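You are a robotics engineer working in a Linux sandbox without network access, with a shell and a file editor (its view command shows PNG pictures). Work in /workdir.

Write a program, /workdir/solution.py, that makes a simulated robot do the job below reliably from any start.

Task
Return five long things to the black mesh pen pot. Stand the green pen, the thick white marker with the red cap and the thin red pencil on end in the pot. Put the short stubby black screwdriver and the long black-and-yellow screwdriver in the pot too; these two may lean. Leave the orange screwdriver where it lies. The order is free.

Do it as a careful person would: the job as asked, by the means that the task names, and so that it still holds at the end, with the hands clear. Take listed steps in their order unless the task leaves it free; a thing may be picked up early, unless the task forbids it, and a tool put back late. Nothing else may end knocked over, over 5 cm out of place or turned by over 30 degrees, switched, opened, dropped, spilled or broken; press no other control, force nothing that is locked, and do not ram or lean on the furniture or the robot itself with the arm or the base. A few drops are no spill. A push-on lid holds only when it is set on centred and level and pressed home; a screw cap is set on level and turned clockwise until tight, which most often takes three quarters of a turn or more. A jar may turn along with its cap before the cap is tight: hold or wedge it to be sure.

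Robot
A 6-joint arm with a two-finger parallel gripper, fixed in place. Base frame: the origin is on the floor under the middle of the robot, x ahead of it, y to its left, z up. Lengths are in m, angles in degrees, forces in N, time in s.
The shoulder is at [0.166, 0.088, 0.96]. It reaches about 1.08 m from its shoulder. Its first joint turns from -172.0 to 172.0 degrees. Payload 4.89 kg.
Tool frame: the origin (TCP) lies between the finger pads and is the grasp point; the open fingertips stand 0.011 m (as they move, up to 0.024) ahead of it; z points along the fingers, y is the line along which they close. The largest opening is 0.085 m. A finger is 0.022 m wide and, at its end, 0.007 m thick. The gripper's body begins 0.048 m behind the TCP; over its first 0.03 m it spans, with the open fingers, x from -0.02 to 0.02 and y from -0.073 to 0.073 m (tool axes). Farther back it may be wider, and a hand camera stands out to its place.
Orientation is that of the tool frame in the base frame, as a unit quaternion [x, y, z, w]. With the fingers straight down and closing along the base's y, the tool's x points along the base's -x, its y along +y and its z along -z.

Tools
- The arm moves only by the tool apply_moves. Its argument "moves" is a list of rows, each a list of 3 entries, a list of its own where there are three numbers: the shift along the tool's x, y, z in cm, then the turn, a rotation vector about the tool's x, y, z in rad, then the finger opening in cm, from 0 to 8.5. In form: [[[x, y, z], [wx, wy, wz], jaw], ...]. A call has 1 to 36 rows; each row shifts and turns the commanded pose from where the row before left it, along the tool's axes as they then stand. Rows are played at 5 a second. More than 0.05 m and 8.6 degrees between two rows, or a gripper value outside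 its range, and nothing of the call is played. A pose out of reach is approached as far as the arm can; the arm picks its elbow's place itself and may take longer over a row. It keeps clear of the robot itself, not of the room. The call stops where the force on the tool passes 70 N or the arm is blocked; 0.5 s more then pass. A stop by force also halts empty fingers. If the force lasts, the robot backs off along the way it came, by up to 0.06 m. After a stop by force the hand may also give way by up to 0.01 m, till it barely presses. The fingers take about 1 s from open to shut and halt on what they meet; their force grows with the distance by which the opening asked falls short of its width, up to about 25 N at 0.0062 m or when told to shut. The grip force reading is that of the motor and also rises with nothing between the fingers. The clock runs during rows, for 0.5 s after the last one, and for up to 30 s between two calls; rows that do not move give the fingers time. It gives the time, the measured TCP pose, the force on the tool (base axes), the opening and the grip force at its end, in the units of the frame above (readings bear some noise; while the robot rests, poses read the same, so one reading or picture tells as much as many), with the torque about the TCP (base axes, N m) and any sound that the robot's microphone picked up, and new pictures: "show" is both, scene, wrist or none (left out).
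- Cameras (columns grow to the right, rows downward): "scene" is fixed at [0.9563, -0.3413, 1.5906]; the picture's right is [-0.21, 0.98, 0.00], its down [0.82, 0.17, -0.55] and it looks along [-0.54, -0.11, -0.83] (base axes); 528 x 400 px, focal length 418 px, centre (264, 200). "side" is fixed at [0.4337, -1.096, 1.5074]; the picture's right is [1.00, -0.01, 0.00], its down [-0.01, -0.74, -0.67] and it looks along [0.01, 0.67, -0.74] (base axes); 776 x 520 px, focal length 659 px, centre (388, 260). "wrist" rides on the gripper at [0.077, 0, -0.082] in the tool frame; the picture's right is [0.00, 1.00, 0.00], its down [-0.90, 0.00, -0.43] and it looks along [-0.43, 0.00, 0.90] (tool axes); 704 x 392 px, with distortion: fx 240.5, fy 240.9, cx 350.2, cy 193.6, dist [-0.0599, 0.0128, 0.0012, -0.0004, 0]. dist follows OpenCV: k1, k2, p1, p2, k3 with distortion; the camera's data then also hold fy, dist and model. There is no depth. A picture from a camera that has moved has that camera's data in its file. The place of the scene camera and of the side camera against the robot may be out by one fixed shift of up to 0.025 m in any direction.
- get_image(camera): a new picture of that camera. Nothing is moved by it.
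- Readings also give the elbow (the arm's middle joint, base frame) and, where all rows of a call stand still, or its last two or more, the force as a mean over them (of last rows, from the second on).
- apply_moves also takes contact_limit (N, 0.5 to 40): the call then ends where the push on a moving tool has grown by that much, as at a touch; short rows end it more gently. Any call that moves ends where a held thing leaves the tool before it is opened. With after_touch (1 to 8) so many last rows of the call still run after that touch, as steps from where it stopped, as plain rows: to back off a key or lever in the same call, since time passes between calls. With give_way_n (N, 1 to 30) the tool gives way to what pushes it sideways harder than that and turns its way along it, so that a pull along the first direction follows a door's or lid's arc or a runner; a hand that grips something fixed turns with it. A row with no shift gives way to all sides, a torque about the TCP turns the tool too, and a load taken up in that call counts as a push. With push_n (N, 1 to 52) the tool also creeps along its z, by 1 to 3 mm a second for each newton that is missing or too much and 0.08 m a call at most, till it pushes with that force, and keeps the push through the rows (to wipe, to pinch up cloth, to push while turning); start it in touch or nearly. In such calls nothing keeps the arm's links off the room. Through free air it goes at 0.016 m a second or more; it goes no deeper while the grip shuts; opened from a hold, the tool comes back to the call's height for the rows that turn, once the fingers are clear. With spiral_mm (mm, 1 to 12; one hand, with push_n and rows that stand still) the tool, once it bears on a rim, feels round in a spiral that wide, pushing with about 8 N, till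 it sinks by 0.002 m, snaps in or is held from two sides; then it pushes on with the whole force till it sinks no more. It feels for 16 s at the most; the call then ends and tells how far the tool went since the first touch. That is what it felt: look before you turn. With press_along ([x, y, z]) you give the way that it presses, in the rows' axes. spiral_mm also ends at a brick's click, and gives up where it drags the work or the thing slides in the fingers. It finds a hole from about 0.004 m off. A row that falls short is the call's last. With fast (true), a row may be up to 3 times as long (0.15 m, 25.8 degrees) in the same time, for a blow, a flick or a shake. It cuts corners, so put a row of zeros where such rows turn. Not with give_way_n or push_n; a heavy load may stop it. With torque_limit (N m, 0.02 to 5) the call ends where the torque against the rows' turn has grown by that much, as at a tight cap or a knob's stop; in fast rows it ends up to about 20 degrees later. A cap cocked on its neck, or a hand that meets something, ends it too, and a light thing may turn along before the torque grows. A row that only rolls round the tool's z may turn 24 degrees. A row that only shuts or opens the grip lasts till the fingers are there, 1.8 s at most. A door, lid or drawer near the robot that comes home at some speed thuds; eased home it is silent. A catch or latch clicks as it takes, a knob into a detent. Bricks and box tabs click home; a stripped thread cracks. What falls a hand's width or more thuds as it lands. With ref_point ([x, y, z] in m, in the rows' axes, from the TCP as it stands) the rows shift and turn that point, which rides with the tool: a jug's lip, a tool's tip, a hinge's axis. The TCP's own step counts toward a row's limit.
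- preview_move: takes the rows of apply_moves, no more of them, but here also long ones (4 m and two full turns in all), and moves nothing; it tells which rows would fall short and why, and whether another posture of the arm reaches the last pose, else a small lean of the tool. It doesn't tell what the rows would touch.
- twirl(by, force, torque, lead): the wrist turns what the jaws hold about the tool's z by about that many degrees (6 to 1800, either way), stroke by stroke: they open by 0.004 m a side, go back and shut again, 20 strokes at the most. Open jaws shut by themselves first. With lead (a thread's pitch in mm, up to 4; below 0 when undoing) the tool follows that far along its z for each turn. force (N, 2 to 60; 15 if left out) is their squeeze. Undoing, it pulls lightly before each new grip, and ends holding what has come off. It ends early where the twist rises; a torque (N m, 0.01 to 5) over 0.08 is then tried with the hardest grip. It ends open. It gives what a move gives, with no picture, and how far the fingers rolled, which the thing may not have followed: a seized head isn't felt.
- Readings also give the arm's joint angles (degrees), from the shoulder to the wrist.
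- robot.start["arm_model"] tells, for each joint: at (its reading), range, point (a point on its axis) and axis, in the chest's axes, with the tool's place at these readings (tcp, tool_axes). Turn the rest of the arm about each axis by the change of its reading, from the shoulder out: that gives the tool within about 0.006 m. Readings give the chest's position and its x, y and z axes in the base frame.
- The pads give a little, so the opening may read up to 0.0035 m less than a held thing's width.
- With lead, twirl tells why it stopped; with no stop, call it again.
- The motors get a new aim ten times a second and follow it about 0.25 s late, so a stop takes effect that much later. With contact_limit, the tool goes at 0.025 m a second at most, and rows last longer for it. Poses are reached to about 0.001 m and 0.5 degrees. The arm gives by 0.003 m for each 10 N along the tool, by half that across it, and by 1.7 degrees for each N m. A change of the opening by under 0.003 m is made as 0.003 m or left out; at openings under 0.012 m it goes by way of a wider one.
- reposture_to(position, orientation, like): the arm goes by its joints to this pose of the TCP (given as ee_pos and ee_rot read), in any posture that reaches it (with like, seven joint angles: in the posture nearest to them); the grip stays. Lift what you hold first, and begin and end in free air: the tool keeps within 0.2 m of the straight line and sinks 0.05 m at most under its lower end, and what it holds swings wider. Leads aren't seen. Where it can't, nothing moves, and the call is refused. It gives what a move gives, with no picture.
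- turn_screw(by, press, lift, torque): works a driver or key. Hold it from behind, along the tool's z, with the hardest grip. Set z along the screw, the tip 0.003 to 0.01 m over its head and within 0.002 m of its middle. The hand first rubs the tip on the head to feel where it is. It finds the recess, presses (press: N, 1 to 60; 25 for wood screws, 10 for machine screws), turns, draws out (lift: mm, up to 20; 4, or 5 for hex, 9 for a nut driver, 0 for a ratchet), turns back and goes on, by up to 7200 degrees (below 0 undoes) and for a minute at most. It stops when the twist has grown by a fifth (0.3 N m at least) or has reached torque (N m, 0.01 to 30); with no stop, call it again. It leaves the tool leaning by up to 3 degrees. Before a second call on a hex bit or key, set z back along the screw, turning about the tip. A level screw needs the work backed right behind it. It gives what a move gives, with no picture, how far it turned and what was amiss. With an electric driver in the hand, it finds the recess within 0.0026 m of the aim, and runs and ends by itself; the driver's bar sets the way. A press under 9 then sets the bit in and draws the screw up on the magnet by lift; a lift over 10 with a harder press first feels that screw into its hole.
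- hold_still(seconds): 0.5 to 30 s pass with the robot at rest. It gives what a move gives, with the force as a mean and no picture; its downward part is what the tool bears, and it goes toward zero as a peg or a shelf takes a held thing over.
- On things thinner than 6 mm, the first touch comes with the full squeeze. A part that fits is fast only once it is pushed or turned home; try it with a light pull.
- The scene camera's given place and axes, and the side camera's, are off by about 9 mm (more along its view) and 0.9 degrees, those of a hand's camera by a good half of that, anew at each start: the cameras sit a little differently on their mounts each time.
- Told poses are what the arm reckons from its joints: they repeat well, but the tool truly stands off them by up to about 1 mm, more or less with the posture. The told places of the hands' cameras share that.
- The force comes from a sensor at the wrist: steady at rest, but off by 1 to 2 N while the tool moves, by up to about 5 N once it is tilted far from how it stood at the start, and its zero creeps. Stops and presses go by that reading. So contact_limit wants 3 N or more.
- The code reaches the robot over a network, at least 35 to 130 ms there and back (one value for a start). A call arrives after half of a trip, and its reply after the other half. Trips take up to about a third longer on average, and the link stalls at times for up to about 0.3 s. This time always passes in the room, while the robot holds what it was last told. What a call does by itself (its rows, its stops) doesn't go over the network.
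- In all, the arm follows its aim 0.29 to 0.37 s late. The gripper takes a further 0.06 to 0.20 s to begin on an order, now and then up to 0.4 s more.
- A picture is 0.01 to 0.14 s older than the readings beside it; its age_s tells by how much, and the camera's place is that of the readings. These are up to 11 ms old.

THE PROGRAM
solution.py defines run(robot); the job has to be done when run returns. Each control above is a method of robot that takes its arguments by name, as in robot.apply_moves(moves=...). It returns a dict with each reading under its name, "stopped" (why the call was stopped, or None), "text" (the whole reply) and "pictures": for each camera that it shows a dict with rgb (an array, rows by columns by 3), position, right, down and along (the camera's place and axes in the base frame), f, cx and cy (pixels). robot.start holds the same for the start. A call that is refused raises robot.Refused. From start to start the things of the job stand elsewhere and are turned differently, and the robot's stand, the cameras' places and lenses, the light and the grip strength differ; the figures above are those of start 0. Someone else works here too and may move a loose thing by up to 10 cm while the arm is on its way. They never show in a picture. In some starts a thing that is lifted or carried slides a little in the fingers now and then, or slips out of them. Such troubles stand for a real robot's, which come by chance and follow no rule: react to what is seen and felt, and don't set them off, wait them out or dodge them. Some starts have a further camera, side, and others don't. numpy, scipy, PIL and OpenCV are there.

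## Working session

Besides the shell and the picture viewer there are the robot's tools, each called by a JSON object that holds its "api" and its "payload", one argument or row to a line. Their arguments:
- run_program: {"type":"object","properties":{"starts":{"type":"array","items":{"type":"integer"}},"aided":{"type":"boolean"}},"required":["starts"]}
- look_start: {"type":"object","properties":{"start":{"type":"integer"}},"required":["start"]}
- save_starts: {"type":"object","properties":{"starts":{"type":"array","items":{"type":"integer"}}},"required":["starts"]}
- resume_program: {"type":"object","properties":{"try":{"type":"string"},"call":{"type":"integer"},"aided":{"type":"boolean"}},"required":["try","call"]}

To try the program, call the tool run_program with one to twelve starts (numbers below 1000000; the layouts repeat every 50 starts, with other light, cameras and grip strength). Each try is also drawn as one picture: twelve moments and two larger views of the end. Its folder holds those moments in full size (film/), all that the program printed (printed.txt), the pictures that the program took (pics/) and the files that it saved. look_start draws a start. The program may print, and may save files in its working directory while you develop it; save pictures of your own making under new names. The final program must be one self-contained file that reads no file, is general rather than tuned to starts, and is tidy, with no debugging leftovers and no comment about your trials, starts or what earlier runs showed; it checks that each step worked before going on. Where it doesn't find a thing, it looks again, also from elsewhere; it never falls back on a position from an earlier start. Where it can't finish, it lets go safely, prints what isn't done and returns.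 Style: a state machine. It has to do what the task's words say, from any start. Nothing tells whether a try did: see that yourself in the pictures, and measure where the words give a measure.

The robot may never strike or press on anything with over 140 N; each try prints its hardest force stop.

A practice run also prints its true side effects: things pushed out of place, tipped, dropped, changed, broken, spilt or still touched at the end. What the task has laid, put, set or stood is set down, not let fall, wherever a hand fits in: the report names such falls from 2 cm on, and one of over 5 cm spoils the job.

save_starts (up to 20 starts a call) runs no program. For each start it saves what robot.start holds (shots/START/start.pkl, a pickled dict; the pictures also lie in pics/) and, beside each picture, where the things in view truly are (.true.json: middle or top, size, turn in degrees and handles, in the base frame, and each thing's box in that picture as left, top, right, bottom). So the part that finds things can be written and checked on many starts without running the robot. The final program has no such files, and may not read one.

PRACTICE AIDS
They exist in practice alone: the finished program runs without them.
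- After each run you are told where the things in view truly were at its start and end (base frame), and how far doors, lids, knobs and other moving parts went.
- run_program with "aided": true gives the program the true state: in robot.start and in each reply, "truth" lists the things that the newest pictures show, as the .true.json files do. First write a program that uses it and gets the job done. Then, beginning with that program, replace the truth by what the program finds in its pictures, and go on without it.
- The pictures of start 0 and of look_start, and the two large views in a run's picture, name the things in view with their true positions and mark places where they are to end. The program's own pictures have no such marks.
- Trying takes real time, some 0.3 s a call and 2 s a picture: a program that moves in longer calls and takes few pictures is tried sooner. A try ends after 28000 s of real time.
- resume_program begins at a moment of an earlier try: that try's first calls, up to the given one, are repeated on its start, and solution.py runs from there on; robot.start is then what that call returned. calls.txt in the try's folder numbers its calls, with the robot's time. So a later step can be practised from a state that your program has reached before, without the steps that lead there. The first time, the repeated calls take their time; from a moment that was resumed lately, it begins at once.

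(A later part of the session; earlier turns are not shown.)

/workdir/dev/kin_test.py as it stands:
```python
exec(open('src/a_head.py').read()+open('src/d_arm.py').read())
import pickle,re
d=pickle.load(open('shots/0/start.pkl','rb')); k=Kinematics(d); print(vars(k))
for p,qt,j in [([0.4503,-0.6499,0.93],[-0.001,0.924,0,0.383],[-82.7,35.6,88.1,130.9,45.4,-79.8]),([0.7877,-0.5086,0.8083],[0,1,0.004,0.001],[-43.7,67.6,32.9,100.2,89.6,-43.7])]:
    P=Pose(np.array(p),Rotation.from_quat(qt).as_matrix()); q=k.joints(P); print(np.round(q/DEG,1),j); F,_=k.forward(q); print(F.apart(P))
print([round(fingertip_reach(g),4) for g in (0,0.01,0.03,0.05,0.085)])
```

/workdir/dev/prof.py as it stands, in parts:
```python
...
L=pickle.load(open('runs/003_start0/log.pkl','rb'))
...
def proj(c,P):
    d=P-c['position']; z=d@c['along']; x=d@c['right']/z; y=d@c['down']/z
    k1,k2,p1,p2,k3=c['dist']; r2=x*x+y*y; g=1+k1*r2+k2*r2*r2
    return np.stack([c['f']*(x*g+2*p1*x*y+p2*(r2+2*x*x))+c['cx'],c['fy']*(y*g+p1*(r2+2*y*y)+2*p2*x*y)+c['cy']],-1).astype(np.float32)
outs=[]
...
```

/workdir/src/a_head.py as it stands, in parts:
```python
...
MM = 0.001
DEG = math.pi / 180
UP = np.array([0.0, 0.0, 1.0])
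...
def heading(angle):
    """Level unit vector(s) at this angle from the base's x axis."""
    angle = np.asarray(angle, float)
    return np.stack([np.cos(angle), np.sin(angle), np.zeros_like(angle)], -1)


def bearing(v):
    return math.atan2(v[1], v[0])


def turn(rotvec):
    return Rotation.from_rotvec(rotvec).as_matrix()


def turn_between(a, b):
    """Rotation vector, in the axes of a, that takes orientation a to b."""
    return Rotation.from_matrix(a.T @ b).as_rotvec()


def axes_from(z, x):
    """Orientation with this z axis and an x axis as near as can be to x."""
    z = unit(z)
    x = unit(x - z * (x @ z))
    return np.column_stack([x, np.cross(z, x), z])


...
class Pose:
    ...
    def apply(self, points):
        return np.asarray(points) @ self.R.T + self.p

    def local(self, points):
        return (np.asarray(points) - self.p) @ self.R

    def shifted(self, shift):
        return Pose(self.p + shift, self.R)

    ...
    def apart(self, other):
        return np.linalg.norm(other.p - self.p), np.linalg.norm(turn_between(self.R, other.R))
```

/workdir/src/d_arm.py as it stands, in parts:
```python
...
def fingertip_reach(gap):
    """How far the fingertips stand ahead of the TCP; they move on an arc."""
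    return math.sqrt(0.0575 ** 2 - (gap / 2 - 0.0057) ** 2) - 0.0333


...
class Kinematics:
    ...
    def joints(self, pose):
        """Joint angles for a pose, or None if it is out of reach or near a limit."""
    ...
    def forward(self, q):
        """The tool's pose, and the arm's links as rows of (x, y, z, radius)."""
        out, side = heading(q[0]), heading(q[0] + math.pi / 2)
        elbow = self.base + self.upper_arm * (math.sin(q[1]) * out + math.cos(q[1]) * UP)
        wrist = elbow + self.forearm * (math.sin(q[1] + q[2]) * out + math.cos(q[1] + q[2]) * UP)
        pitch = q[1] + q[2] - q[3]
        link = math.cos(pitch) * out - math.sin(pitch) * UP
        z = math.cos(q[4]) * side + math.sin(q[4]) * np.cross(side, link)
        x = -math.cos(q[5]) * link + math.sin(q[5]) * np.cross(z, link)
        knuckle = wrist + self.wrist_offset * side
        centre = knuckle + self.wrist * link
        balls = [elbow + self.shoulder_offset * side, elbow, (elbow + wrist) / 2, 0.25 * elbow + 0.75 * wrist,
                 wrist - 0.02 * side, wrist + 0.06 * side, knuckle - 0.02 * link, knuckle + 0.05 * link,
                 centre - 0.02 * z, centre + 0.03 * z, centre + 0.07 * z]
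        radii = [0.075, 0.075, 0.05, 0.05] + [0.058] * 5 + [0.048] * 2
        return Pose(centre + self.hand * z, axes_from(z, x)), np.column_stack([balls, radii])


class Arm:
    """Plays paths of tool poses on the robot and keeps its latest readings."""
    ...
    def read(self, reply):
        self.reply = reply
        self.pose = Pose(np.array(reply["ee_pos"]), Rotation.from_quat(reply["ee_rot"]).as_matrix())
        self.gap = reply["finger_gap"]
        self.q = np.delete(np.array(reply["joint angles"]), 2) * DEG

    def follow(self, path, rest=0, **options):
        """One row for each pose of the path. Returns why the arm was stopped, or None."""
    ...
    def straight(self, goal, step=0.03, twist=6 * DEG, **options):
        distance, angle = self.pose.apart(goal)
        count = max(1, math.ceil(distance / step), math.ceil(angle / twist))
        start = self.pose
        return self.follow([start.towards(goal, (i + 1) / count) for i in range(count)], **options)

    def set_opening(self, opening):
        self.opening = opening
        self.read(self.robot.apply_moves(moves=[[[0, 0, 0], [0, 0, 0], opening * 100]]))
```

```bash
cd /workdir; sed -i 's/x = -math.cos(q\[5\]) \* link + math.sin/x = -math.cos(q[5]) * link - math.sin/' src/d_arm.py; python3 dev/kin_test.py | tail -5
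cat > dev/exp1.py <<'E'
KINDS={ # half length, axis height, grip radius, grips (foot sign, tip-centre s), corner height
 'stubby screwdriver':dict(half=47.5,h=16.5,r=3,grips=[(-1,22)],corner=5,betas=[35,40,30,45]),
 'marker pen':dict(half=67.5,h=9.2,r=9.2,grips=[(-1,42),(1,-42)],corner=0.8,betas=[45,55,65]),
 'pen':dict(half=71,h=5,r=5,grips=[(-1,38),(1,-42)],corner=0.6,betas=[45,55,65]),
 'pencil':dict(half=86,h=3.7,r=3.9,grips=[(-1,50),(1,-50)],corner=0.5,betas=[45,55,65]),
 'flat screwdriver':dict(half=107,h=15.5,r=16.5,grips=[(1,-52)],corner=3,betas=[45,55,65,75]),
}
SLOTS={'stubby screwdriver':(0,17,0),'marker pen':(110,19,5),'pen':(-85,20,8),'pencil':(-135,20,8),'flat screwdriver':(175,14,9)}
def travel(arm,goal,floor=0.80):
    q0=arm.q; q1=arm.kin.joints(goal)
    fine=[arm.kin.forward(q0+(q1-q0)*t)[0] for t in np.linspace(0,1,200)]
    for i,P in enumerate(fine):
        z=arm.pose.p[2]+(goal.p[2]-arm.pose.p[2])*i/199
        P.p[2]=max(P.p[2],z)
    path=[];last=arm.pose;prev=None
    for P in fine:
        d,a=last.apart(P)
        if d>0.038 or a>7*DEG: path.append(P); last=P
    path.append(goal)
    return arm.follow(path)
def say(arm,tag):
    r=arm.reply; print(tag,r['time'],r['ee_pos'],r['finger_gap'],r['gripper_force'],r['contact_force'],r.get('mean force'),r['moment'],r['stopped'])
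def truth(robot,arm,names):
    r=robot.get_image(camera='side' if 'side' in robot.start['pictures'] else 'scene')
    for t in r['truth']:
        if t['name'] in names: print('     T',t)
    return {t['name']:t for t in r['truth']}
def run(robot):
    arm=Arm(robot); T={t['name']:t for t in robot.start['truth']}
    pot=np.array(T['pen pot']['centre']); pot[2]=0.75
    psi=bearing(pot-arm.kin.base)-0.15; H=heading(psi)
    for n,k in KINDS.items():
        t=T[n]; c=np.array(t['centre']); c[2]=0.75+k['h']*MM; u=heading(t['yaw']*DEG)
        best=None
        for b in k['betas']:
            for sg,s in k['grips']:
                f=sg*u; be=b*DEG; R=axes_from(math.cos(be)*f-math.sin(be)*UP,UP)
                tipc=c+s*MM*u; tipc[2]=0.75+k['corner']*MM+0.011*math.cos(be)
                G=Pose(tipc-R[:,2]*fingertip_reach(2*k['r']*MM),R)
                if all(arm.kin.joints(G.shifted(UP*h)) is not None for h in (0,0.08,0.2)): best=best or (G,b,sg,s)
        if best is None: print('no grasp',n); continue
        G,b,sg,s=best; print(n,b,sg,s)
        arm.opening=2*k['r']*MM+0.018
        travel(arm,G.shifted(UP*0.2)); arm.straight(G.shifted(UP*0.06)); robot.get_image(camera='wrist')
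        if k['corner']<2:
            arm.straight(G.shifted(UP*0.004)); say(arm,'near')
            arm.straight(G.shifted(-UP*0.005),step=0.001,contact_limit=3); say(arm,'touch'); print(arm.reply['text'][:300]); print('   dz',arm.pose.p-G.p)
            arm.straight(G.shifted(UP*(arm.pose.p[2]-G.p[2]+0.0015)))
        else: arm.straight(G)
        say(arm,'at'); print('   dz',arm.pose.p-G.p)
        arm.set_opening(0); say(arm,'grip'); robot.get_image(camera='wrist')
        foot=arm.pose.local(c+sg*u*k['half']*MM); ax=-sg*u@arm.pose.R
        arm.straight(G.shifted(UP*0.2),rest=3); say(arm,'lift'); robot.get_image(camera='wrist'); truth(robot,arm,[n])
        az,rad,lean=SLOTS[n]
        F=pot+heading(psi+az*DEG)*rad*MM+UP*0.003
        Rv=axes_from(math.sin(b*DEG)*H-math.cos(b*DEG)*UP,-UP)
        def at(F,R): return Pose(F-R@foot,R)
        print('tr',travel(arm,at(F+UP*0.15,Rv))); say(arm,'over'); robot.get_image(camera='wrist'); truth(robot,arm,[n]); print('   want foot',F+UP*0.15,'centre',F+UP*(0.15+k['half']*MM))
        arm.straight(at(F+UP*0.015,Rv),contact_limit=4); say(arm,'down')
        Rl=turn(np.cross(UP,heading(psi+az*DEG))*lean*DEG)@Rv
        arm.straight(at(F+UP*0.008,Rl),twist=3*DEG); say(arm,'lean')
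        arm.straight(at(F-UP*0.008,Rl),step=0.001,contact_limit=3); say(arm,'floor'); print('   foot',arm.pose.apply(foot)-pot)
        robot.get_image(camera='wrist'); truth(robot,arm,[n,'pen pot'])
        arm.set_opening(2*k['r']*MM+0.008); say(arm,'open')
        arm.straight(arm.pose.shifted(Rl@ax*0.07),step=0.01); arm.straight(arm.pose.shifted(UP*0.06),rest=3); robot.get_image(camera='wrist'); truth(robot,arm,list(KINDS)+['pen pot'])
    robot.hold_still(seconds=10); truth(robot,arm,list(KINDS)+['pen pot'])
E
cat src/a_head.py src/d_arm.py dev/exp1.py > solution.py
```

```text
[-82.7  35.6  88.1 130.9  45.4 -79.8] [-82.7, 35.6, 88.1, 130.9, 45.4, -79.8]
(np.float64(2.0014830212433605e-16), np.float64(1.8654411787967924e-16))
[-43.8  67.6  32.9 100.3  89.6 -43.8] [-43.7, 67.6, 32.9, 100.2, 89.6, -43.7]
(np.float64(2.482534153247273e-16), np.float64(9.481353246362619e-17))
[0.0239, 0.0242, 0.0234, 0.0209, 0.0109]
```

{"api": "run_program", "payload": {
  "starts": [0],
  "aided": true
}}

```text
start 0: the program ran to its end; ended at 195 s after 118 calls; force stops 0; side effects: none; picture: runs/004_start0/film.png
truly, at the start (base frame, m): pen middle [0.711, -0.509, 0.755], turned 96.0 degrees; pen pot middle [0.484, -0.654, 0.799], turned 58.0 degrees; marker pen middle [0.728, -0.41, 0.759], turned 4.0 degrees; pencil middle [0.613, -0.593, 0.754], turned 117.0 degrees; stubby screwdriver middle [0.417, -0.391, 0.766], turned 125.0 degrees; flat screwdriver middle [0.335, -0.665, 0.765], turned -100.0 degrees
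truly, at the end (base frame, m): pen middle [0.463, -0.661, 0.814], turned 141.0 degrees; pen pot middle [0.476, -0.654, 0.799], turned 60.0 degrees; marker pen middle [0.474, -0.638, 0.818], turned -20.0 degrees; pencil middle [0.496, -0.673, 0.832], turned 15.0 degrees; stubby screwdriver middle [0.417, -0.391, 0.766], turned 125.0 degrees; flat screwdriver middle [0.476, -0.63, 0.85], turned -77.0 degrees; memory card middle [0.698, -0.728, 0.751], turned -140.0 degrees; blue backup stick middle [0.637, -0.825, 0.754], turned -70.0 degrees; memory card middle [0.704, -0.778, 0.751], turned 162.0 degrees; parts scale middle [0.19, -0.77, 0.759], turned 180.0 degrees; orange rescue stick middle [0.627, -0.872, 0.754], turned -105.0 degrees; parts scale tare button middle [0.135, -0.684, 0.769], slid to -0.0 (shut 0.0, open 0.002)
truly, parts that move: parts scale tare button slides from 0 (shut) to 2 (open) mm: -0 at the start, -0 to -0 on the way, -0 at the end; right arrow key slides from 0 (shut) to 2 (open) mm: -0 at the start, -0 to -0 on the way, -0 at the end; down arrow key slides from 0 (shut) to 2 (open) mm: -0 at the start, -0 to -0 on the way, -0 at the end; left arrow key slides from 0 (shut) to 2 (open) mm: -0 at the start, -0 to -0 on the way, -0 at the end; up arrow key slides from 0 (shut) to 2 (open) mm: -0 at the start, -0 to -0 on the way, -0 at the end; right Ctrl key slides from 0 (shut) to 2 (open) mm: -0 at the start, -0 to -0 on the way, -0 at the end; Alt Gr key slides from 0 (shut) to 2 (open) mm: -0 at the start, -0 to -0 on the way, -0 at the end; space bar slides from 0 (shut) to 2 (open) mm: -0 at the start, -0 to -0 on the way, -0 at the end
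5, 0.9168] 0.0326 25.2 [-0.4, 1.1, 2.7] None [0.03, 0.0, 0.07] None
   foot [-0.00527359  0.01328375 -0.00446838]
     T {'name': 'pen pot', 'centre': [0.476, -0.654, 0.799], 'size': [0.08, 0.08, 0.098], 'yaw': 60.0, 'tilt': 0, 'foot_top_z': [0.75, 0.848]}
     T {'name': 'flat screwdriver', 'centre': [0.475, -0.634, 0.854], 'size': [0.214, 0.034, 0.031], 'yaw': -77.0, 'tilt': 107, 'foot_top_z': [0.746, 0.961], 'handles': [[0.471, -0.616, 0.911]]}
open 180.1 [0.4662, -0.6045, 0.9168] 0.0413 0.1 [0.1, 1.3, 2.4] [0.04, 1.39, 2.36] [0.1, 0.07, 0.03] None
     T {'name': 'pen', 'centre': [0.463, -0.661, 0.814], 'size': [0.142, 0.012, 0.01], 'yaw': 141.0, 'tilt': 123, 'foot_top_z': [0.752, 0.877]}
     T {'name': 'pen pot', 'centre': [0.476, -0.654, 0.799], 'size': [0.08, 0.08, 0.098], 'yaw': 60.0, 'tilt': 0, 'foot_top_z': [0.75, 0.848]}
     T {'name': 'marker pen', 'centre': [0.474, -0.638, 0.818], 'size': [0.135, 0.02, 0.018], 'yaw': -20.0, 'tilt': 107, 'foot_top_z': [0.751, 0.884]}
     T {'name': 'pencil', 'centre': [0.496, -0.673, 0.832], 'size': [0.172, 0.008, 0.008], 'yaw': 15.0, 'tilt': 64, 'foot_top_z': [0.753, 0.911]}
     T {'name': 'stubby screwdriver', 'centre': [0.417, -0.391, 0.766], 'size': [0.095, 0.036, 0.033], 'yaw': 125.0, 'tilt': 0, 'foot_top_z': [0.75, 0.783], 'handles': [[0.432, -0.412, 0.766]]}
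     T {'name': 'flat screwdriver', 'centre': [0.476, -0.63, 0.85], 'size': [0.214, 0.034, 0.031], 'yaw': -77.0, 'tilt': 111, 'foot_top_z': [0.745, 0.956], 'handles': [[0.471, -0.609, 0.907]]}
     T {'name': 'pen', 'centre': [0.463, -0.661, 0.814], 'size': [0.142, 0.012, 0.01], 'yaw': 141.0, 'tilt': 123, 'foot_top_z': [0.752, 0.877]}
     T {'name': 'pen pot', 'centre': [0.476, -0.654, 0.799], 'size': [0.08, 0.08, 0.098], 'yaw': 60.0, 'tilt': 0, 'foot_top_z': [0.75, 0.848]}
     T {'name': 'marker pen', 'centre': [0.474, -0.638, 0.818], 'size': [0.135, 0.02, 0.018], 'yaw': -20.0, 'tilt': 107, 'foot_top_z': [0.751, 0.884]}
     T {'name': 'pencil', 'centre': [0.496, -0.673, 0.832], 'size': [0.172, 0.008, 0.008], 'yaw': 15.0, 'tilt': 64, 'foot_top_z': [0.753, 0.911]}
     T {'name': 'stubby screwdriver', 'centre': [0.417, -0.391, 0.766], 'size': [0.095, 0.036, 0.033], 'yaw': 125.0, 'tilt': 0, 'foot_top_z': [0.75, 0.783], 'handles': [[0.432, -0.412, 0.766]]}
     T {'name': 'flat screwdriver', 'centre': [0.476, -0.63, 0.85], 'size': [0.214, 0.034, 0.031], 'yaw': -77.0, 'tilt': 111, 'foot_top_z': [0.745, 0.956], 'handles': [[0.471, -0.609, 0.907]]}
```

```bash
cd /workdir; sed -e "s/'size': \[[^]]*\], //; s/, 'handles'.*//; s/'name': //; s/'centre': //; s/'foot_top_z': //" runs/004_start0/printed.txt | cut -c1-220 | head -130
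```

```text
stubby screwdriver 35 -1 22
at 10.2 [0.3937, -0.3568, 0.8117] 0.0243 0.0 [0.3, 0.4, 2.0] None [0.11, 0.12, 0.05] None
   dz [ 6.59161705e-04 -1.72290319e-05  3.38451576e-02]
grip 11.8 [0.3933, -0.3568, 0.8117] 0.0 18.5 [-0.1, 0.4, 1.7] [-0.06, 0.46, 1.7] [0.08, 0.08, 0.06] None
lift 14.4 [0.3927, -0.3566, 0.9782] 0.0 18.5 [0.2, 1.0, 1.7] [0.2, 0.73, 1.29] [0.02, 0.09, -0.02] None
     T {'stubby screwdriver', [0.417, -0.391, 0.766], 'yaw': 125.0, 'tilt': 0, [0.75, 0.783]
tr None
over 20.3 [0.4737, -0.6278, 0.9929] 0.0 18.7 [-0.3, 0.8, 1.2] None [-0.07, -0.02, 0.04] None
     T {'stubby screwdriver', [0.417, -0.391, 0.766], 'yaw': 125.0, 'tilt': 0, [0.75, 0.783]
   want foot [ 0.49100909 -0.66948782  0.903     ] centre [ 0.49100909 -0.66948782  0.9505    ]
down 26.7 [0.4725, -0.628, 0.8571] 0.0 18.0 [0.1, 0.6, 1.7] None [0.01, 0.05, 0.03] None
lean 27.6 [0.4727, -0.6284, 0.8503] 0.0 18.2 [0.1, 0.1, 2.7] None [0.02, 0.05, 0.05] None
floor 30.4 [0.4725, -0.6279, 0.8429] 0.0 14.8 [-0.1, 0.3, 2.4] None [-0.01, 0.01, 0.07] stopped in row 11: the force on the tool changed by as much as was asked; the commanded pose now lies on the row's line, as far alon
   foot [ 0.00661443 -0.0149178   0.00360913]
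     T {'pen pot', [0.481, -0.645, 0.799], 'yaw': 58.0, 'tilt': 0, [0.75, 0.848]}
     T {'stubby screwdriver', [0.417, -0.391, 0.766], 'yaw': 125.0, 'tilt': 0, [0.75, 0.783]
open 31.8 [0.4724, -0.628, 0.8431] 0.0141 0.0 [-0.2, 0.5, 2.3] [-0.06, 0.64, 2.32] [-0.01, 0.0, 0.04] None
     T {'pen', [0.711, -0.509, 0.755], 'yaw': 96.0, 'tilt': 0, [0.75, 0.76]}
     T {'pen pot', [0.479, -0.643, 0.799], 'yaw': 59.0, 'tilt': 0, [0.75, 0.848]}
     T {'marker pen', [0.728, -0.41, 0.759], 'yaw': 4.0, 'tilt': 0, [0.75, 0.768]}
     T {'pencil', [0.613, -0.593, 0.754], 'yaw': 117.0, 'tilt': 0, [0.75, 0.758]}
     T {'stubby screwdriver', [0.417, -0.391, 0.766], 'yaw': 125.0, 'tilt': 0, [0.75, 0.783]
     T {'flat screwdriver', [0.335, -0.665, 0.765], 'yaw': -100.0, 'tilt': 0, [0.75, 0.781]
marker pen 45 1 -42
near 43.8 [0.6693, -0.4152, 0.7802] 0.0368 0.1 [1.0, -0.8, 0.2] None [0.09, 0.14, 0.17] None
touch 46.2 [0.6689, -0.4144, 0.7741] 0.0368 0.1 [1.5, -0.8, 0.8] None [0.08, 0.14, 0.13] stopped in row 9: the force on the tool changed by as much as was asked; the commanded pose now lies on the row's line, as far alon
time: 46.2
ee_pos: [0.6689, -0.4144, 0.7741]
ee_rot: [0.923, 0.031, 0.382, -0.013]
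contact_force: [1.5, -0.8, 0.8]
moment: [0.08, 0.14, 0.13]
finger_gap: 0.0368
gripper_force: 0.1
joint angles: [-56.9, 48.1, 0.0, 102.9, 177.0, 51.9, 128.4]
elbow: [0.2388, -0.2611, 1.244]
joints allow a turn about th
   dz [-0.00020722 -0.00028182 -0.00151477]
at 47.2 [0.6696, -0.4142, 0.7756] 0.0368 0.1 [0.4, -0.5, 0.2] None [0.05, 0.08, 0.11] None
   dz [ 4.92781791e-04 -8.18155229e-05 -1.47665549e-05]
grip 48.7 [0.6695, -0.4142, 0.7756] 0.0166 25.0 [0.3, -0.7, 0.0] [0.51, -0.55, 0.04] [0.06, 0.05, 0.12] None
lift 51.6 [0.6697, -0.4138, 0.9757] 0.0166 24.9 [0.7, -0.6, -1.0] [0.78, -0.39, -0.69] [0.07, 0.02, 0.11] None
     T {'marker pen', [0.728, -0.41, 0.959], 'yaw': 6.0, 'tilt': 0, [0.95, 0.968]}
tr None
over 56.4 [0.491, -0.6258, 1.0294] 0.0166 24.6 [0.1, 1.2, 0.9] None [-0.06, 0.03, 0.0] None
     T {'marker pen', [0.499, -0.643, 0.97], 'yaw': -76.0, 'tilt': 93, [0.902, 1.038]}
   want foot [ 0.49758672 -0.6407184   0.903     ] centre [ 0.49758672 -0.6407184   0.9705    ]
down 62.8 [0.4907, -0.6254, 0.8932] 0.0166 25.2 [-0.1, 0.9, 1.6] None [0.01, 0.02, 0.07] None
lean 64.0 [0.4996, -0.6172, 0.8867] 0.0166 24.6 [-0.6, 0.9, 1.6] None [0.03, -0.06, 0.12] None
floor 66.6 [0.4993, -0.618, 0.8799] 0.0166 24.4 [-0.2, 0.8, 2.3] None [-0.08, -0.04, 0.07] stopped in row 10: the force on the tool changed by as much as was asked; the commanded pose now lies on the row's line, as far a
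   foot [0.01326204 0.01311361 0.00478016]
     T {'pen pot', [0.479, -0.643, 0.799], 'yaw': 59.0, 'tilt': 0, [0.75, 0.848]}
     T {'marker pen', [0.504, -0.638, 0.822], 'yaw': -117.0, 'tilt': 94, [0.753, 0.89]}
open 68.0 [0.4992, -0.618, 0.8798] 0.0269 0.0 [-0.3, 1.2, 1.6] [-0.3, 1.11, 1.81] [-0.04, -0.02, 0.07] None
     T {'pen', [0.711, -0.509, 0.755], 'yaw': 96.0, 'tilt': 0, [0.75, 0.76]}
     T {'pen pot', [0.479, -0.643, 0.799], 'yaw': 59.0, 'tilt': 0, [0.75, 0.848]}
     T {'marker pen', [0.476, -0.628, 0.819], 'yaw': -40.0, 'tilt': 109, [0.752, 0.886]}
     T {'pencil', [0.613, -0.593, 0.754], 'yaw': 117.0, 'tilt': 0, [0.75, 0.758]}
     T {'stubby screwdriver', [0.417, -0.391, 0.766], 'yaw': 125.0, 'tilt': 0, [0.75, 0.783]
     T {'flat screwdriver', [0.335, -0.665, 0.765], 'yaw': -100.0, 'tilt': 0, [0.75, 0.781]
pen 45 -1 38
near 81.0 [0.7057, -0.454, 0.7801] 0.0269 0.0 [-0.4, 1.5, 1.8] None [-0.06, -0.08, 0.11] None
touch 83.1 [0.7055, -0.4542, 0.7748] 0.0269 0.0 [-0.6, 0.9, 2.9] None [0.01, -0.11, 0.11] stopped in row 8: the force on the tool changed by as much as was asked; the commanded pose now lies on the row's line, as far alo
time: 83.1
ee_pos: [0.7055, -0.4542, 0.7748]
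ee_rot: [0.686, -0.62, 0.283, 0.256]
contact_force: [-0.6, 0.9, 2.9]
moment: [0.01, -0.11, 0.11]
finger_gap: 0.0269
gripper_force: 0.0
joint angles: [-35.6, 55.6, 0.0, 86.2, 175.2, 121.9, -141.2]
elbow: [0.3488, -0.198, 1.2]
joints allow a turn about the 
   dz [ 2.60456062e-04 -7.07839346e-06 -6.87145696e-04]
at 84.1 [0.7055, -0.4538, 0.7757] 0.0269 0.0 [-0.3, 1.2, 1.7] None [-0.01, -0.07, 0.09] None
   dz [0.00026046 0.00039292 0.00021285]
grip 85.5 [0.7054, -0.4541, 0.7767] 0.0093 25.1 [-0.3, 1.3, 1.7] [-0.35, 1.26, 1.75] [-0.01, -0.08, 0.07] None
lift 88.3 [0.7055, -0.4541, 0.9753] 0.009 24.7 [-0.6, 1.2, 0.8] [-0.56, 1.23, 1.17] [-0.08, -0.12, 0.08] None
     T {'pen', [0.712, -0.509, 0.951], 'yaw': 95.0, 'tilt': 3, [0.942, 0.96]}
tr None
over 93.9 [0.4559, -0.6441, 1.0298] 0.009 25.4 [0.0, 0.9, 1.1] None [-0.03, 0.01, 0.03] None
     T {'pen', [0.465, -0.668, 0.973], 'yaw': 115.0, 'tilt': 95, [0.902, 1.044]}
   want foot [ 0.46656705 -0.66380267  0.903     ] centre [ 0.46656705 -0.66380267  0.974     ]
down 100.4 [0.4563, -0.6437, 0.8935] 0.009 24.7 [-0.4, 1.1, 1.7] None [0.0, 0.01, 0.07] None
lean 101.7 [0.4421, -0.6524, 0.8855] 0.009 24.1 [0.2, 1.2, 1.7] None [-0.02, 0.06, 0.05] None
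floor 104.0 [0.4407, -0.6521, 0.8804] 0.009 25.7 [0.2, 0.7, 2.3] None [0.01, -0.01, 0.09] stopped in row 9: the force on the tool changed by as much as was asked; the commanded pose now lies on the row's line, as far alo
   foot [-0.01739412 -0.00926062  0.00550884]
     T {'pen', [0.458, -0.672, 0.824], 'yaw': 177.0, 'tilt': 94, [0.753, 0.895]}
     T {'pen pot', [0.475, -0.648, 0.799], 'yaw': 56.0, 'tilt': 0, [0.75, 0.848]}
open 105.6 [0.441, -0.6528, 0.8804] 0.0179 0.1 [-0.3, 0.9, 1.7] [-0.2, 0.7, 1.72] [0.0, 0.03, 0.05] None
     T {'pen', [0.463, -0.649, 0.814], 'yaw': 123.0, 'tilt': 119, [0.751, 0.877]}
     T {'pen pot', [0.475, -0.648, 0.799], 'yaw': 56.0, 'tilt': 0, [0.75, 0.848]}
     T {'marker pen', [0.474, -0.632, 0.819], 'yaw': -44.0, 'tilt': 110, [0.752, 0.886]}
     T {'pencil', [0.613, -0.593, 0.754], 'yaw': 117.0, 'tilt': 0, [0.75, 0.758]}
     T {'stubby screwdriver', [0.417, -0.391, 0.766], 'yaw': 125.0, 'tilt': 0, [0.75, 0.783]
     T {'flat screwdriver', [0.335, -0.665, 0.765], 'yaw': -100.0, 'tilt': 0, [0.75, 0.781]
pencil 45 -1 50
near 118.6 [0.5824, -0.5329, 0.7792] 0.0259 0.1 [-0.3, 0.8, 1.8] None [0.02, 0.0, 0.07] None
touch 120.7 [0.5826, -0.5332, 0.7749] 0.0259 0.0 [-0.1, 0.4, 2.2] None [0.0, 0.04, 0.08] stopped in row 7: the force on the tool changed by as much as was asked; the commanded pose now lies on the row's line, as far alon
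time: 120.7
ee_pos: [0.5826, -0.5332, 0.7749]
ee_rot: [0.787, -0.484, 0.326, 0.2]
contact_force: [-0.1, 0.4, 2.2]
moment: [0.0, 0.04, 0.08]
finger_gap: 0.0259
gripper_force: 0.0
joint angles: [-53.8, 50.7, 0.0, 103.6, 198.9, 96.6, -173.2]
elbow: [0.2602, -0.2609, 1.2291]
joints allow a turn about th
   dz [ 5.91566025e-05  2.05392631e-05 -4.70231850e-04]
at 121.6 [0.5824, -0.5329, 0.7757] 0.0259 0.1 [-0.2, 0.8, 1.3] None [-0.03, 0.02, 0.06] None
   dz [-0.00014084  0.00032054  0.00032977]
grip 123.0 [0.5824, -0.5329, 0.7767] 0.0077 24.9 [0.2, 0.8, 1.8] [0.22, 0.93, 1.57] [-0.03, 0.06, 0.01] None
lift 125.8 [0.5817, -0.5334, 0.9749] 0.0077 25.1 [-0.1, 0.7, 0.7] [-0.16, 0.86, 0.89] [-0.08, -0.02, 0.05] None
     T {'pencil', [0.612, -0.594, 0.952], 'yaw': 117.0, 'tilt': 0, [0.948, 0.956]}
tr None
over 131.8 [0.455, -0.6256, 1.0562] 0.0064 24.8 [0.2, 1.2, 1.2] None [-0.08, 0.04, 0.01] None
     T {'pencil', [0.464, -0.647, 0.988], 'yaw': -15.0, 'tilt': 89, [0.902, 1.074]}
   want foot [ 0.46528504 -0.64694662  0.903     ] centre [ 0.46528504 -0.64694662  0.989     ]
down 138.2 [0.4551, -0.6266, 0.9213] 0.0064 24.4 [-0.2, 1.1, 2.0] None [0.01, 0.02, 0.05] None
lean 139.6 [0.4357, -0.6194, 0.9107] 0.0064 24.3 [-0.1, 0.6, 1.5] None [0.04, 0.04, 0.05] None
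floor 142.8 [0.4359, -0.6186, 0.9014] 0.0064 24.6 [-0.1, 1.4, 2.6] None [-0.05, 0.02, 0.01] stopped in row 13: the force on the tool changed by as much as was asked; the commanded pose now lies on the row's line, as far 
   foot [-0.01896299  0.00674471  0.0017229 ]
     T {'pen pot', [0.475, -0.648, 0.799], 'yaw': 56.0, 'tilt': 0, [0.75, 0.848]}
     T {'pencil', [0.457, -0.651, 0.838], 'yaw': 134.0, 'tilt': 104, [0.754, 0.923]}
open 144.2 [0.436, -0.6187, 0.9016] 0.016 0.1 [-0.2, 1.2, 1.6] [-0.11, 1.18, 1.76] [-0.04, 0.02, 0.03] None
     T {'pen', [0.467, -0.647, 0.813], 'yaw': 132.0, 'tilt': 122, [0.751, 0.875]}
     T {'pen pot', [0.475, -0.648, 0.799], 'yaw': 56.0, 'tilt': 0, [0.75, 0.848]}
     T {'marker pen', [0.478, -0.635, 0.816], 'yaw': -44.0, 'tilt': 114, [0.751, 0.881]}
     T {'pencil', [0.454, -0.644, 0.828], 'yaw': 128.0, 'tilt': 118, [0.753, 0.904]}
     T {'stubby screwdriver', [0.417, -0.391, 0.766], 'yaw': 125.0, 'tilt': 0, [0.75, 0.783]
```

View /workdir/runs/004_start0/film.png

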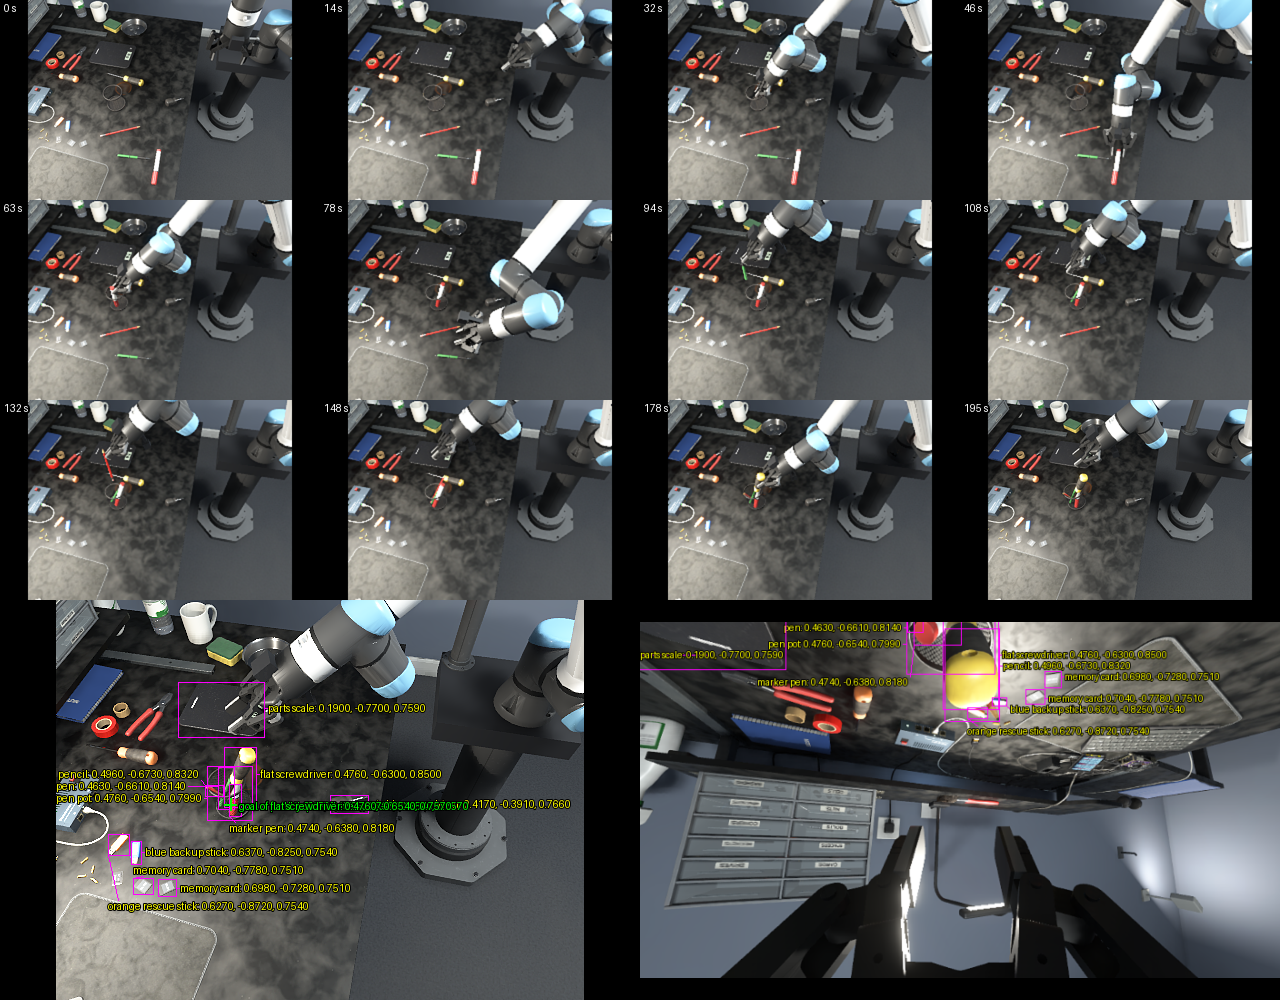

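```bash
cd /workdir; grep -m1 "stopped in row" runs/004_start0/printed.txt; sed -n '/^KINDS/,/^def run/p' dev/exp1.py | head -n -1 > dev/exp_common.py; cat > dev/exp2.py <<'E'
def run(robot):
    import time
    arm=Arm(robot); T={t['name']:t for t in robot.start['truth']}
    n='stubby screwdriver'; k=KINDS[n]; t=T[n]; c=np.array(t['centre']); u=heading(t['yaw']*DEG)
    def G(b,c=c,u=u):
        f=-u; be=b*DEG; R=axes_from(math.cos(be)*f-math.sin(be)*UP,UP)
        tipc=c+22*MM*u; tipc[2]=0.755+0.011*math.cos(be)
        return Pose(tipc-R[:,2]*0.024,R)
    arm.opening=0.024
    travel(arm,G(35).shifted(UP*0.2))
    for b in (30,35,40,45,55):
        g=G(b); P=[g.shifted(UP*0.2),g.shifted(UP*0.06),g]; last=arm.pose; rows=[]
        for p in P:
            rows.append([(last.local(p.p)*100).tolist(),turn_between(last.R,p.R).tolist(),2.4]); last=p
        t0=time.time(); r=robot.preview_move(moves=rows); print(b,np.round(arm.kin.joints(g)/DEG),time.time()-t0,r); print(np.round(arm.kin.forward(arm.kin.joints(g))[1][4:9],3))
    arm.straight(G(35)); print(arm.reply)
    robot.get_image(camera='side'); robot.get_image(camera='scene')
E
cat src/a_head.py src/d_arm.py dev/exp_common.py dev/exp2.py > solution.py
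```

```text
floor 30.4 [0.4725, -0.6279, 0.8429] 0.0 14.8 [-0.1, 0.3, 2.4] None [-0.01, 0.01, 0.07] stopped in row 11: the force on the tool changed by as much as was asked; the commanded pose now lies on the row's line, as far along as the tool got
```

{"api": "run_program", "payload": {
  "starts": [0],
  "aided": true
}}

```text
start 0: the program ran to its end; ended at 10 s after 9 calls; force stops 0; side effects: none; picture: runs/005_start0/film.png
truly, at the start (base frame, m): pen middle [0.711, -0.509, 0.755], turned 96.0 degrees; pen pot middle [0.484, -0.654, 0.799], turned 58.0 degrees; marker pen middle [0.728, -0.41, 0.759], turned 4.0 degrees; pencil middle [0.613, -0.593, 0.754], turned 117.0 degrees; stubby screwdriver middle [0.417, -0.391, 0.766], turned 125.0 degrees; flat screwdriver middle [0.335, -0.665, 0.765], turned -100.0 degrees
truly, at the end (base frame, m): pen middle [0.711, -0.509, 0.755], turned 96.0 degrees; pen pot middle [0.484, -0.654, 0.799], turned 58.0 degrees; marker pen middle [0.728, -0.41, 0.759], turned 4.0 degrees; pencil middle [0.613, -0.593, 0.754], turned 117.0 degrees; stubby screwdriver middle [0.417, -0.391, 0.766], turned 125.0 degrees; flat screwdriver middle [0.335, -0.665, 0.765], turned -100.0 degrees; parts scale tare button middle [0.135, -0.684, 0.769], slid to -0.0 (shut 0.0, open 0.002)
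truly, parts that move: parts scale tare button slides from 0 (shut) to 2 (open) mm: -0 at the start, -0 to -0 on the way, -0 at the end
3 -0.235  0.923  0.058]
 [ 0.216 -0.203  0.923  0.058]
 [ 0.277 -0.158  0.911  0.058]
 [ 0.3   -0.21   0.951  0.058]
 [ 0.31  -0.239  0.996  0.058]]
{'stopped': None, 'text': "time: 10.0\nee_pos: [0.3927, -0.3563, 0.8118]\nee_rot: [0.786, -0.41, 0.411, 0.213]\ncontact_force: [-0.2, 0.7, 2.2]\nmoment: [0.09, 0.09, 0.08]\nfinger_gap: 0.0243\ngripper_force: 0.0\njoint angles: [-68.8, 48.0, 0.0, 149.0, 251.2, 78.6, 172.1]\nelbow: [0.1812, -0.292, 1.244]\nout of reach, approached as far as the arm can: row 6 (row 6: the arm would meet the robot's body; short by 0.006 m and 0.0 degrees)\njoints allow a turn about the tool's z of: [0.0, -340.0]\nchest position: [0.0002, -0.0, 0.9599]\nchest axes: [[1.0, 0.0, 0.0], [0.0, 1.0, 0.0], [0.0, 0.0, 1.0]]", 'time': 10.0, 'ee_pos': [0.3927, -0.3563, 0.8118], 'ee_rot': [0.786, -0.41, 0.411, 0.213], 'contact_force': [-0.2, 0.7, 2.2], 'moment': [0.09, 0.09, 0.08], 'finger_gap': 0.0243, 'gripper_force': 0.0, 'joint angles': [-68.8, 48.0, 0.0, 149.0, 251.2, 78.6, 172.1], 'elbow': [0.1812, -0.292, 1.244], 'out of reach, approached as far as the arm can': "row 6 (row 6: the arm would meet the robot's body; short by 0.006 m and 0.0 degrees)", "joints allow a turn about the tool's z of": [0.0, -340.0], 'chest position': [0.0002, -0.0, 0.9599], 'chest axes': [[1.0, 0.0, 0.0], [0.0, 1.0, 0.0], [0.0, 0.0, 1.0]], 'truth': [{'name': 'pen', 'centre': [0.711, -0.509, 0.755], 'size': [0.142, 0.012, 0.01], 'yaw': 96.0, 'tilt': 0, 'foot_top_z': [0.75, 0.76]}, {'name': 'pen pot', 'centre': [0.484, -0.654, 0.799], 'size': [0.08, 0.08, 0.098], 'yaw': 58.0, 'tilt': 0, 'foot_top_z': [0.75, 0.848]}, {'name': 'marker pen', 'centre':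 [0.728, -0.41, 0.759], 'size': [0.135, 0.02, 0.018], 'yaw': 4.0, 'tilt': 0, 'foot_top_z': [0.75, 0.768]}, {'name': 'pencil', 'centre': [0.613, -0.593, 0.754], 'size': [0.172, 0.008, 0.008], 'yaw': 117.0, 'tilt': 0, 'foot_top_z': [0.75, 0.758]}, {'name': 'stubby screwdriver', 'centre': [0.417, -0.391, 0.766], 'size': [0.095, 0.036, 0.033], 'yaw': 125.0, 'tilt': 0, 'foot_top_z': [0.75, 0.783], 'handles': [[0.432, -0.412, 0.766]]}, {'name': 'flat screwdriver', 'centre': [0.335, -0.665, 0.765], 'size': [0.214, 0.034, 0.031], 'yaw': -100.0, 'tilt': 0, 'foot_top_z': [0.75, 0.781], 'handles': [[0.345, -0.606, 0.765]]}, {'name': 'parts scale tare button', 'centre': [0.135, -0.684, 0.769], 'handles': [[0.135, -0.684, 0.771]], 'moves': 'slides', 'axis': [0.0, 0.0, -1.0], 'now': -0.0, 'shut_open': [0.0, 0.002]}], 'pictures': {}}
```

```bash
cd /workdir; sed -e "s/, 'truth'.*//" runs/005_start0/printed.txt | cut -c1-700 | head -30; python3 -c "
import cv2,glob,numpy as np
a=cv2.imread(glob.glob('runs/005_start0/pics/*_side.png')[-1] if 0 else sorted(glob.glob('runs/005_start0/pics/*_side.png'))[-1]);b=cv2.imread(sorted(glob.glob('runs/005_start0/pics/*_scene.png'))[-1])
cv2.imwrite('dev/a.png',np.hstack([a[:400],b]))"
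```

```text
30 [-69.  62. 145. 266.  77. 173.] 0.44201231002807617 {'stopped': None, 'text': "would fall short: row 3 (row 3: the arm would meet the robot's body; short by 0.058 m and 0.0 degrees; no clear posture reaches the last pose from here; it does with the tool turned by [-6.0, -10.0, 9.0] degrees about the base axes)", 'would fall short': "row 3 (row 3: the arm would meet the robot's body; short by 0.058 m and 0.0 degrees; no clear posture reaches the last pose from here; it does with the tool turned by [-6.0, -10.0, 9.0] degrees about the base axes)"
[[ 0.11  -0.19   0.812  0.058]
 [ 0.185 -0.162  0.812  0.058]
 [ 0.251 -0.127  0.795  0.058]
 [ 0.263 -0.16   0.855  0.058]
 [ 0.262 -0.17   0.908  0.058]]
35 [-69.  56. 147. 257.  79. 172.] 0.1719679832458496 {'stopped': None, 'text': "would fall short: row 3 (row 3: the arm would meet the robot's body; short by 0.034 m and 0.0 degrees; another posture of the arm reaches the last pose)", 'would fall short': "row 3 (row 3: the arm would meet the robot's body; short by 0.034 m and 0.0 degrees; another posture of the arm reaches the last pose)"
[[ 0.115 -0.196  0.836  0.058]
 [ 0.189 -0.167  0.836  0.058]
 [ 0.254 -0.129  0.819  0.058]
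 [ 0.269 -0.167  0.876  0.058]
 [ 0.27  -0.181  0.928  0.058]]
40 [-68.  50. 147. 246.  80. 172.] 0.14867162704467773 {'stopped': None, 'text': "would fall short: row 3 (row 3: the arm would meet the robot's body; short by 0.011 m and 0.0 degrees; another posture of the arm reaches the last pose)", 'would fall short': "row 3 (row 3: the arm would meet the robot's body; short by 0.011 m and 0.0 degrees; another posture of the arm reaches the last pose)"
[[ 0.12  -0.203  0.859  0.058]
 [ 0.195 -0.173  0.859  0.058]
 [ 0.258 -0.133  0.844  0.058]
 [ 0.275 -0.176  0.897  0.058]
 [ 0.279 -0.193  0.947  0.058]]
45 [-67.  44. 147. 235.  81. 171.] 0.16077470779418945 {'stopped': None, 'text': 'every row is in reach', 'every row is in reach': ''
[[ 0.127 -0.212  0.881  0.058]
 [ 0.201 -0.181  0.881  0.058]
 [ 0.263 -0.14   0.867  0.058]
 [ 0.283 -0.186  0.916  0.058]
 [ 0.288 -0.207  0.965  0.058]]
55 [-66.  33. 144. 212.  84. 171.] 0.14923501014709473 {'stopped': None, 'text': 'every row is in reach', 'every row is in reach': ''
[[ 0.143 -0.235  0.923  0.058]
 [ 0.216 -0.203  0.923  0.058]
 [ 0.277 -0.158  0.911  0.058]
 [ 0.3   -0.21   0.951  0.058]
 [ 0.31  -0.239  0.996  0.058]]
```

View /workdir/dev/a.png

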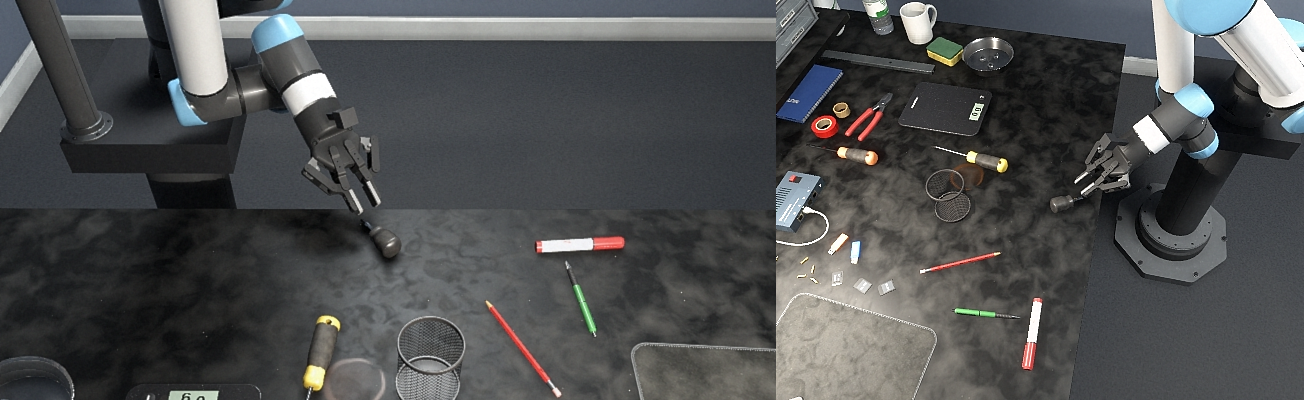

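```bash
cd /workdir; cat > dev/aim.py <<'E'
import pickle,json,glob,numpy as np
N=['pen pot','pen','marker pen','pencil','stubby screwdriver','flat screwdriver']
def hit(c,u,v,z):
    d=c['along']+c['right']*(u-c['cx'])/c['f']+c['down']*(v-c['cy'])/c['f']; return c['position']+d*(z-c['position'][2])/d[2]
d=pickle.load(open('shots/0/start.pkl','rb')); c=d['pictures']['side']
for p in [(62,145),(235,145),(257,40),(88,125),(188,72)]: print(p,hit(c,*p,0.797).round(3))
d=pickle.load(open('shots/1/start.pkl','rb')); c=d['pictures']['scene']
for p in [(139,130),(10,170),(108,25),(25,160)]: print(p,hit(c,*p,0.797).round(3))
for i in range(40):
    d=pickle.load(open(f'shots/{i}/start.pkl','rb'))
    T={}
    for f in glob.glob(f'shots/{i}/pics/*.true.json'):
        for t in json.load(open(f))['things']: T[t['name']]=t
    P=np.array([T[n]['centre'] for n in N]); s=''
    for cam in('scene','side'):
        if cam not in d['pictures']: continue
        c=d['pictures'][cam]; h=hit(c,c['cx'],c['cy'],0.75)
        seen={t['name'] for t in json.load(open(f'shots/{i}/pics/000_{cam}.true.json'))['things']}
        s+=' %s %s off %.2f max %.2f miss %s'%(cam,h[:2].round(2),np.linalg.norm(h-P.mean(0)),np.linalg.norm(P-h,axis=1).max(),[n for n in N if n not in seen])
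    if i<24 or 'miss [\'' in s: print(i,s)
E
python3 dev/aim.py
```

```text
(62, 145) [-0.118 -0.181  0.797]
(235, 145) [ 0.18  -0.184  0.797]
(257, 40) [0.176 0.165 0.797]
(88, 125) [-0.09  -0.124  0.797]
(188, 72) [0.056 0.046 0.797]
(139, 130) [ 0.168 -0.168  0.797]
(10, 170) [-0.13  -0.169  0.797]
(108, 25) [0.179 0.224 0.797]
(25, 160) [-0.095 -0.154  0.797]
0  scene [ 0.41 -0.46] off 0.16 max 0.32 miss [] side [ 0.44 -0.41] off 0.17 max 0.29 miss []
1  scene [ 0.38 -0.43] off 0.07 max 0.34 miss [] side [ 0.33 -0.43] off 0.12 max 0.39 miss []
2  scene [0.49 0.27] off 0.21 max 0.44 miss [] side [0.32 0.33] off 0.22 max 0.40 miss []
3  scene [0.35 0.59] off 0.17 max 0.36 miss [] side [0.2  0.32] off 0.34 max 0.46 miss []
4  scene [ 0.29 -0.42] off 0.24 max 0.44 miss [] side [ 0.42 -0.32] off 0.18 max 0.39 miss []
5  scene [ 0.3  -0.31] off 0.33 max 0.54 miss [] side [ 0.55 -0.32] off 0.20 max 0.46 miss []
6  scene [ 0.37 -0.54] off 0.10 max 0.50 miss [] side [ 0.51 -0.41] off 0.12 max 0.38 miss []
7  scene [ 0.15 -0.47] off 0.24 max 0.42 miss [] side [ 0.23 -0.68] off 0.17 max 0.42 miss []
8  scene [ 0.42 -0.43] off 0.10 max 0.35 miss [] side [ 0.29 -0.52] off 0.15 max 0.41 miss []
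9  scene [0.37 0.5 ] off 0.15 max 0.37 miss [] side [0.41 0.42] off 0.18 max 0.44 miss []
10  scene [0.37 0.39] off 0.21 max 0.43 miss [] side [0.66 0.44] off 0.21 max 0.48 miss []
11  scene [ 0.39 -0.45] off 0.14 max 0.34 miss [] side [ 0.4 -0.4] off 0.18 max 0.38 miss []
12  scene [ 0.5  -0.37] off 0.13 max 0.37 miss [] side [ 0.44 -0.36] off 0.16 max 0.38 miss []
13  scene [ 0.37 -0.55] off 0.12 max 0.42 miss [] side [ 0.44 -0.49] off 0.08 max 0.34 miss []
14  scene [0.35 0.45] off 0.10 max 0.37 miss [] side [0.38 0.32] off 0.17 max 0.48 miss []
15  scene [0.31 0.49] off 0.19 max 0.43 miss [] side [0.44 0.36] off 0.08 max 0.52 miss []
16  scene [ 0.66 -0.47] off 0.16 max 0.47 miss [] side [ 0.27 -0.44] off 0.24 max 0.46 miss []
17  scene [ 0.24 -0.81] off 0.32 max 0.54 miss [] side [ 0.21 -0.45] off 0.26 max 0.47 miss []
18  scene [ 0.59 -0.39] off 0.14 max 0.45 miss [] side [ 0.5  -0.75] off 0.24 max 0.53 miss []
19  scene [ 0.31 -0.51] off 0.20 max 0.46 miss [] side [ 0.63 -0.48] off 0.13 max 0.35 miss []
20  scene [0.28 0.41] off 0.15 max 0.45 miss [] side [0.65 0.35] off 0.23 max 0.53 miss []
21  scene [ 0.34 -0.65] off 0.18 max 0.48 miss [] side [ 0.34 -0.5 ] off 0.18 max 0.48 miss []
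22  scene [ 0.35 -0.53] off 0.16 max 0.34 miss [] side [ 0.43 -0.42] off 0.12 max 0.29 miss []
23  scene [ 0.36 -0.28] off 0.26 max 0.48 miss [] side [ 0.4 -0.4] off 0.13 max 0.38 miss []
```

```bash
cd /workdir; cat > dev/rim.py <<'E'
exec(open('dev/prof.py').read().split('outs=[]')[0])
c=np.array([0.484,-0.654,0.75]); outs=[]
for i,z in [(5,0.0965),(5,0.0015),(12,0.0965)]:
    s,w=np.meshgrid(np.arange(-50,50,1/5),np.arange(-50,50,1/5))
    P=c+np.stack([s/1000,-w/1000,0*s+z],-1)
    im=cv2.remap(L[i]['pic']['rgb'][:,:,::-1].copy(),proj(L[i]['pic'],P),None,cv2.INTER_CUBIC)
    im=np.clip(im.astype(float)*1.6,0,255).astype(np.uint8)
    for k in range(-50,50,10):
        x=(k+50)*5; cv2.line(im,(x,245),(x,255),(0,255,255),1)
    outs.append(im)
cv2.imwrite('dev/a.png',np.hstack(outs))
import glob
fs=sorted(glob.glob('runs/004_start0/pics/*_wrist.png')); print(len(fs))
ims=[cv2.imread(fs[i])[:,150:554] for i in (7,8,10,11,13,14,16,17,19,22,25,28)]
cv2.imwrite('dev/b.png',np.vstack([np.hstack(ims[i:i+4]) for i in (0,4,8)]))
E
python3 dev/rim.py
```

```text
31
```

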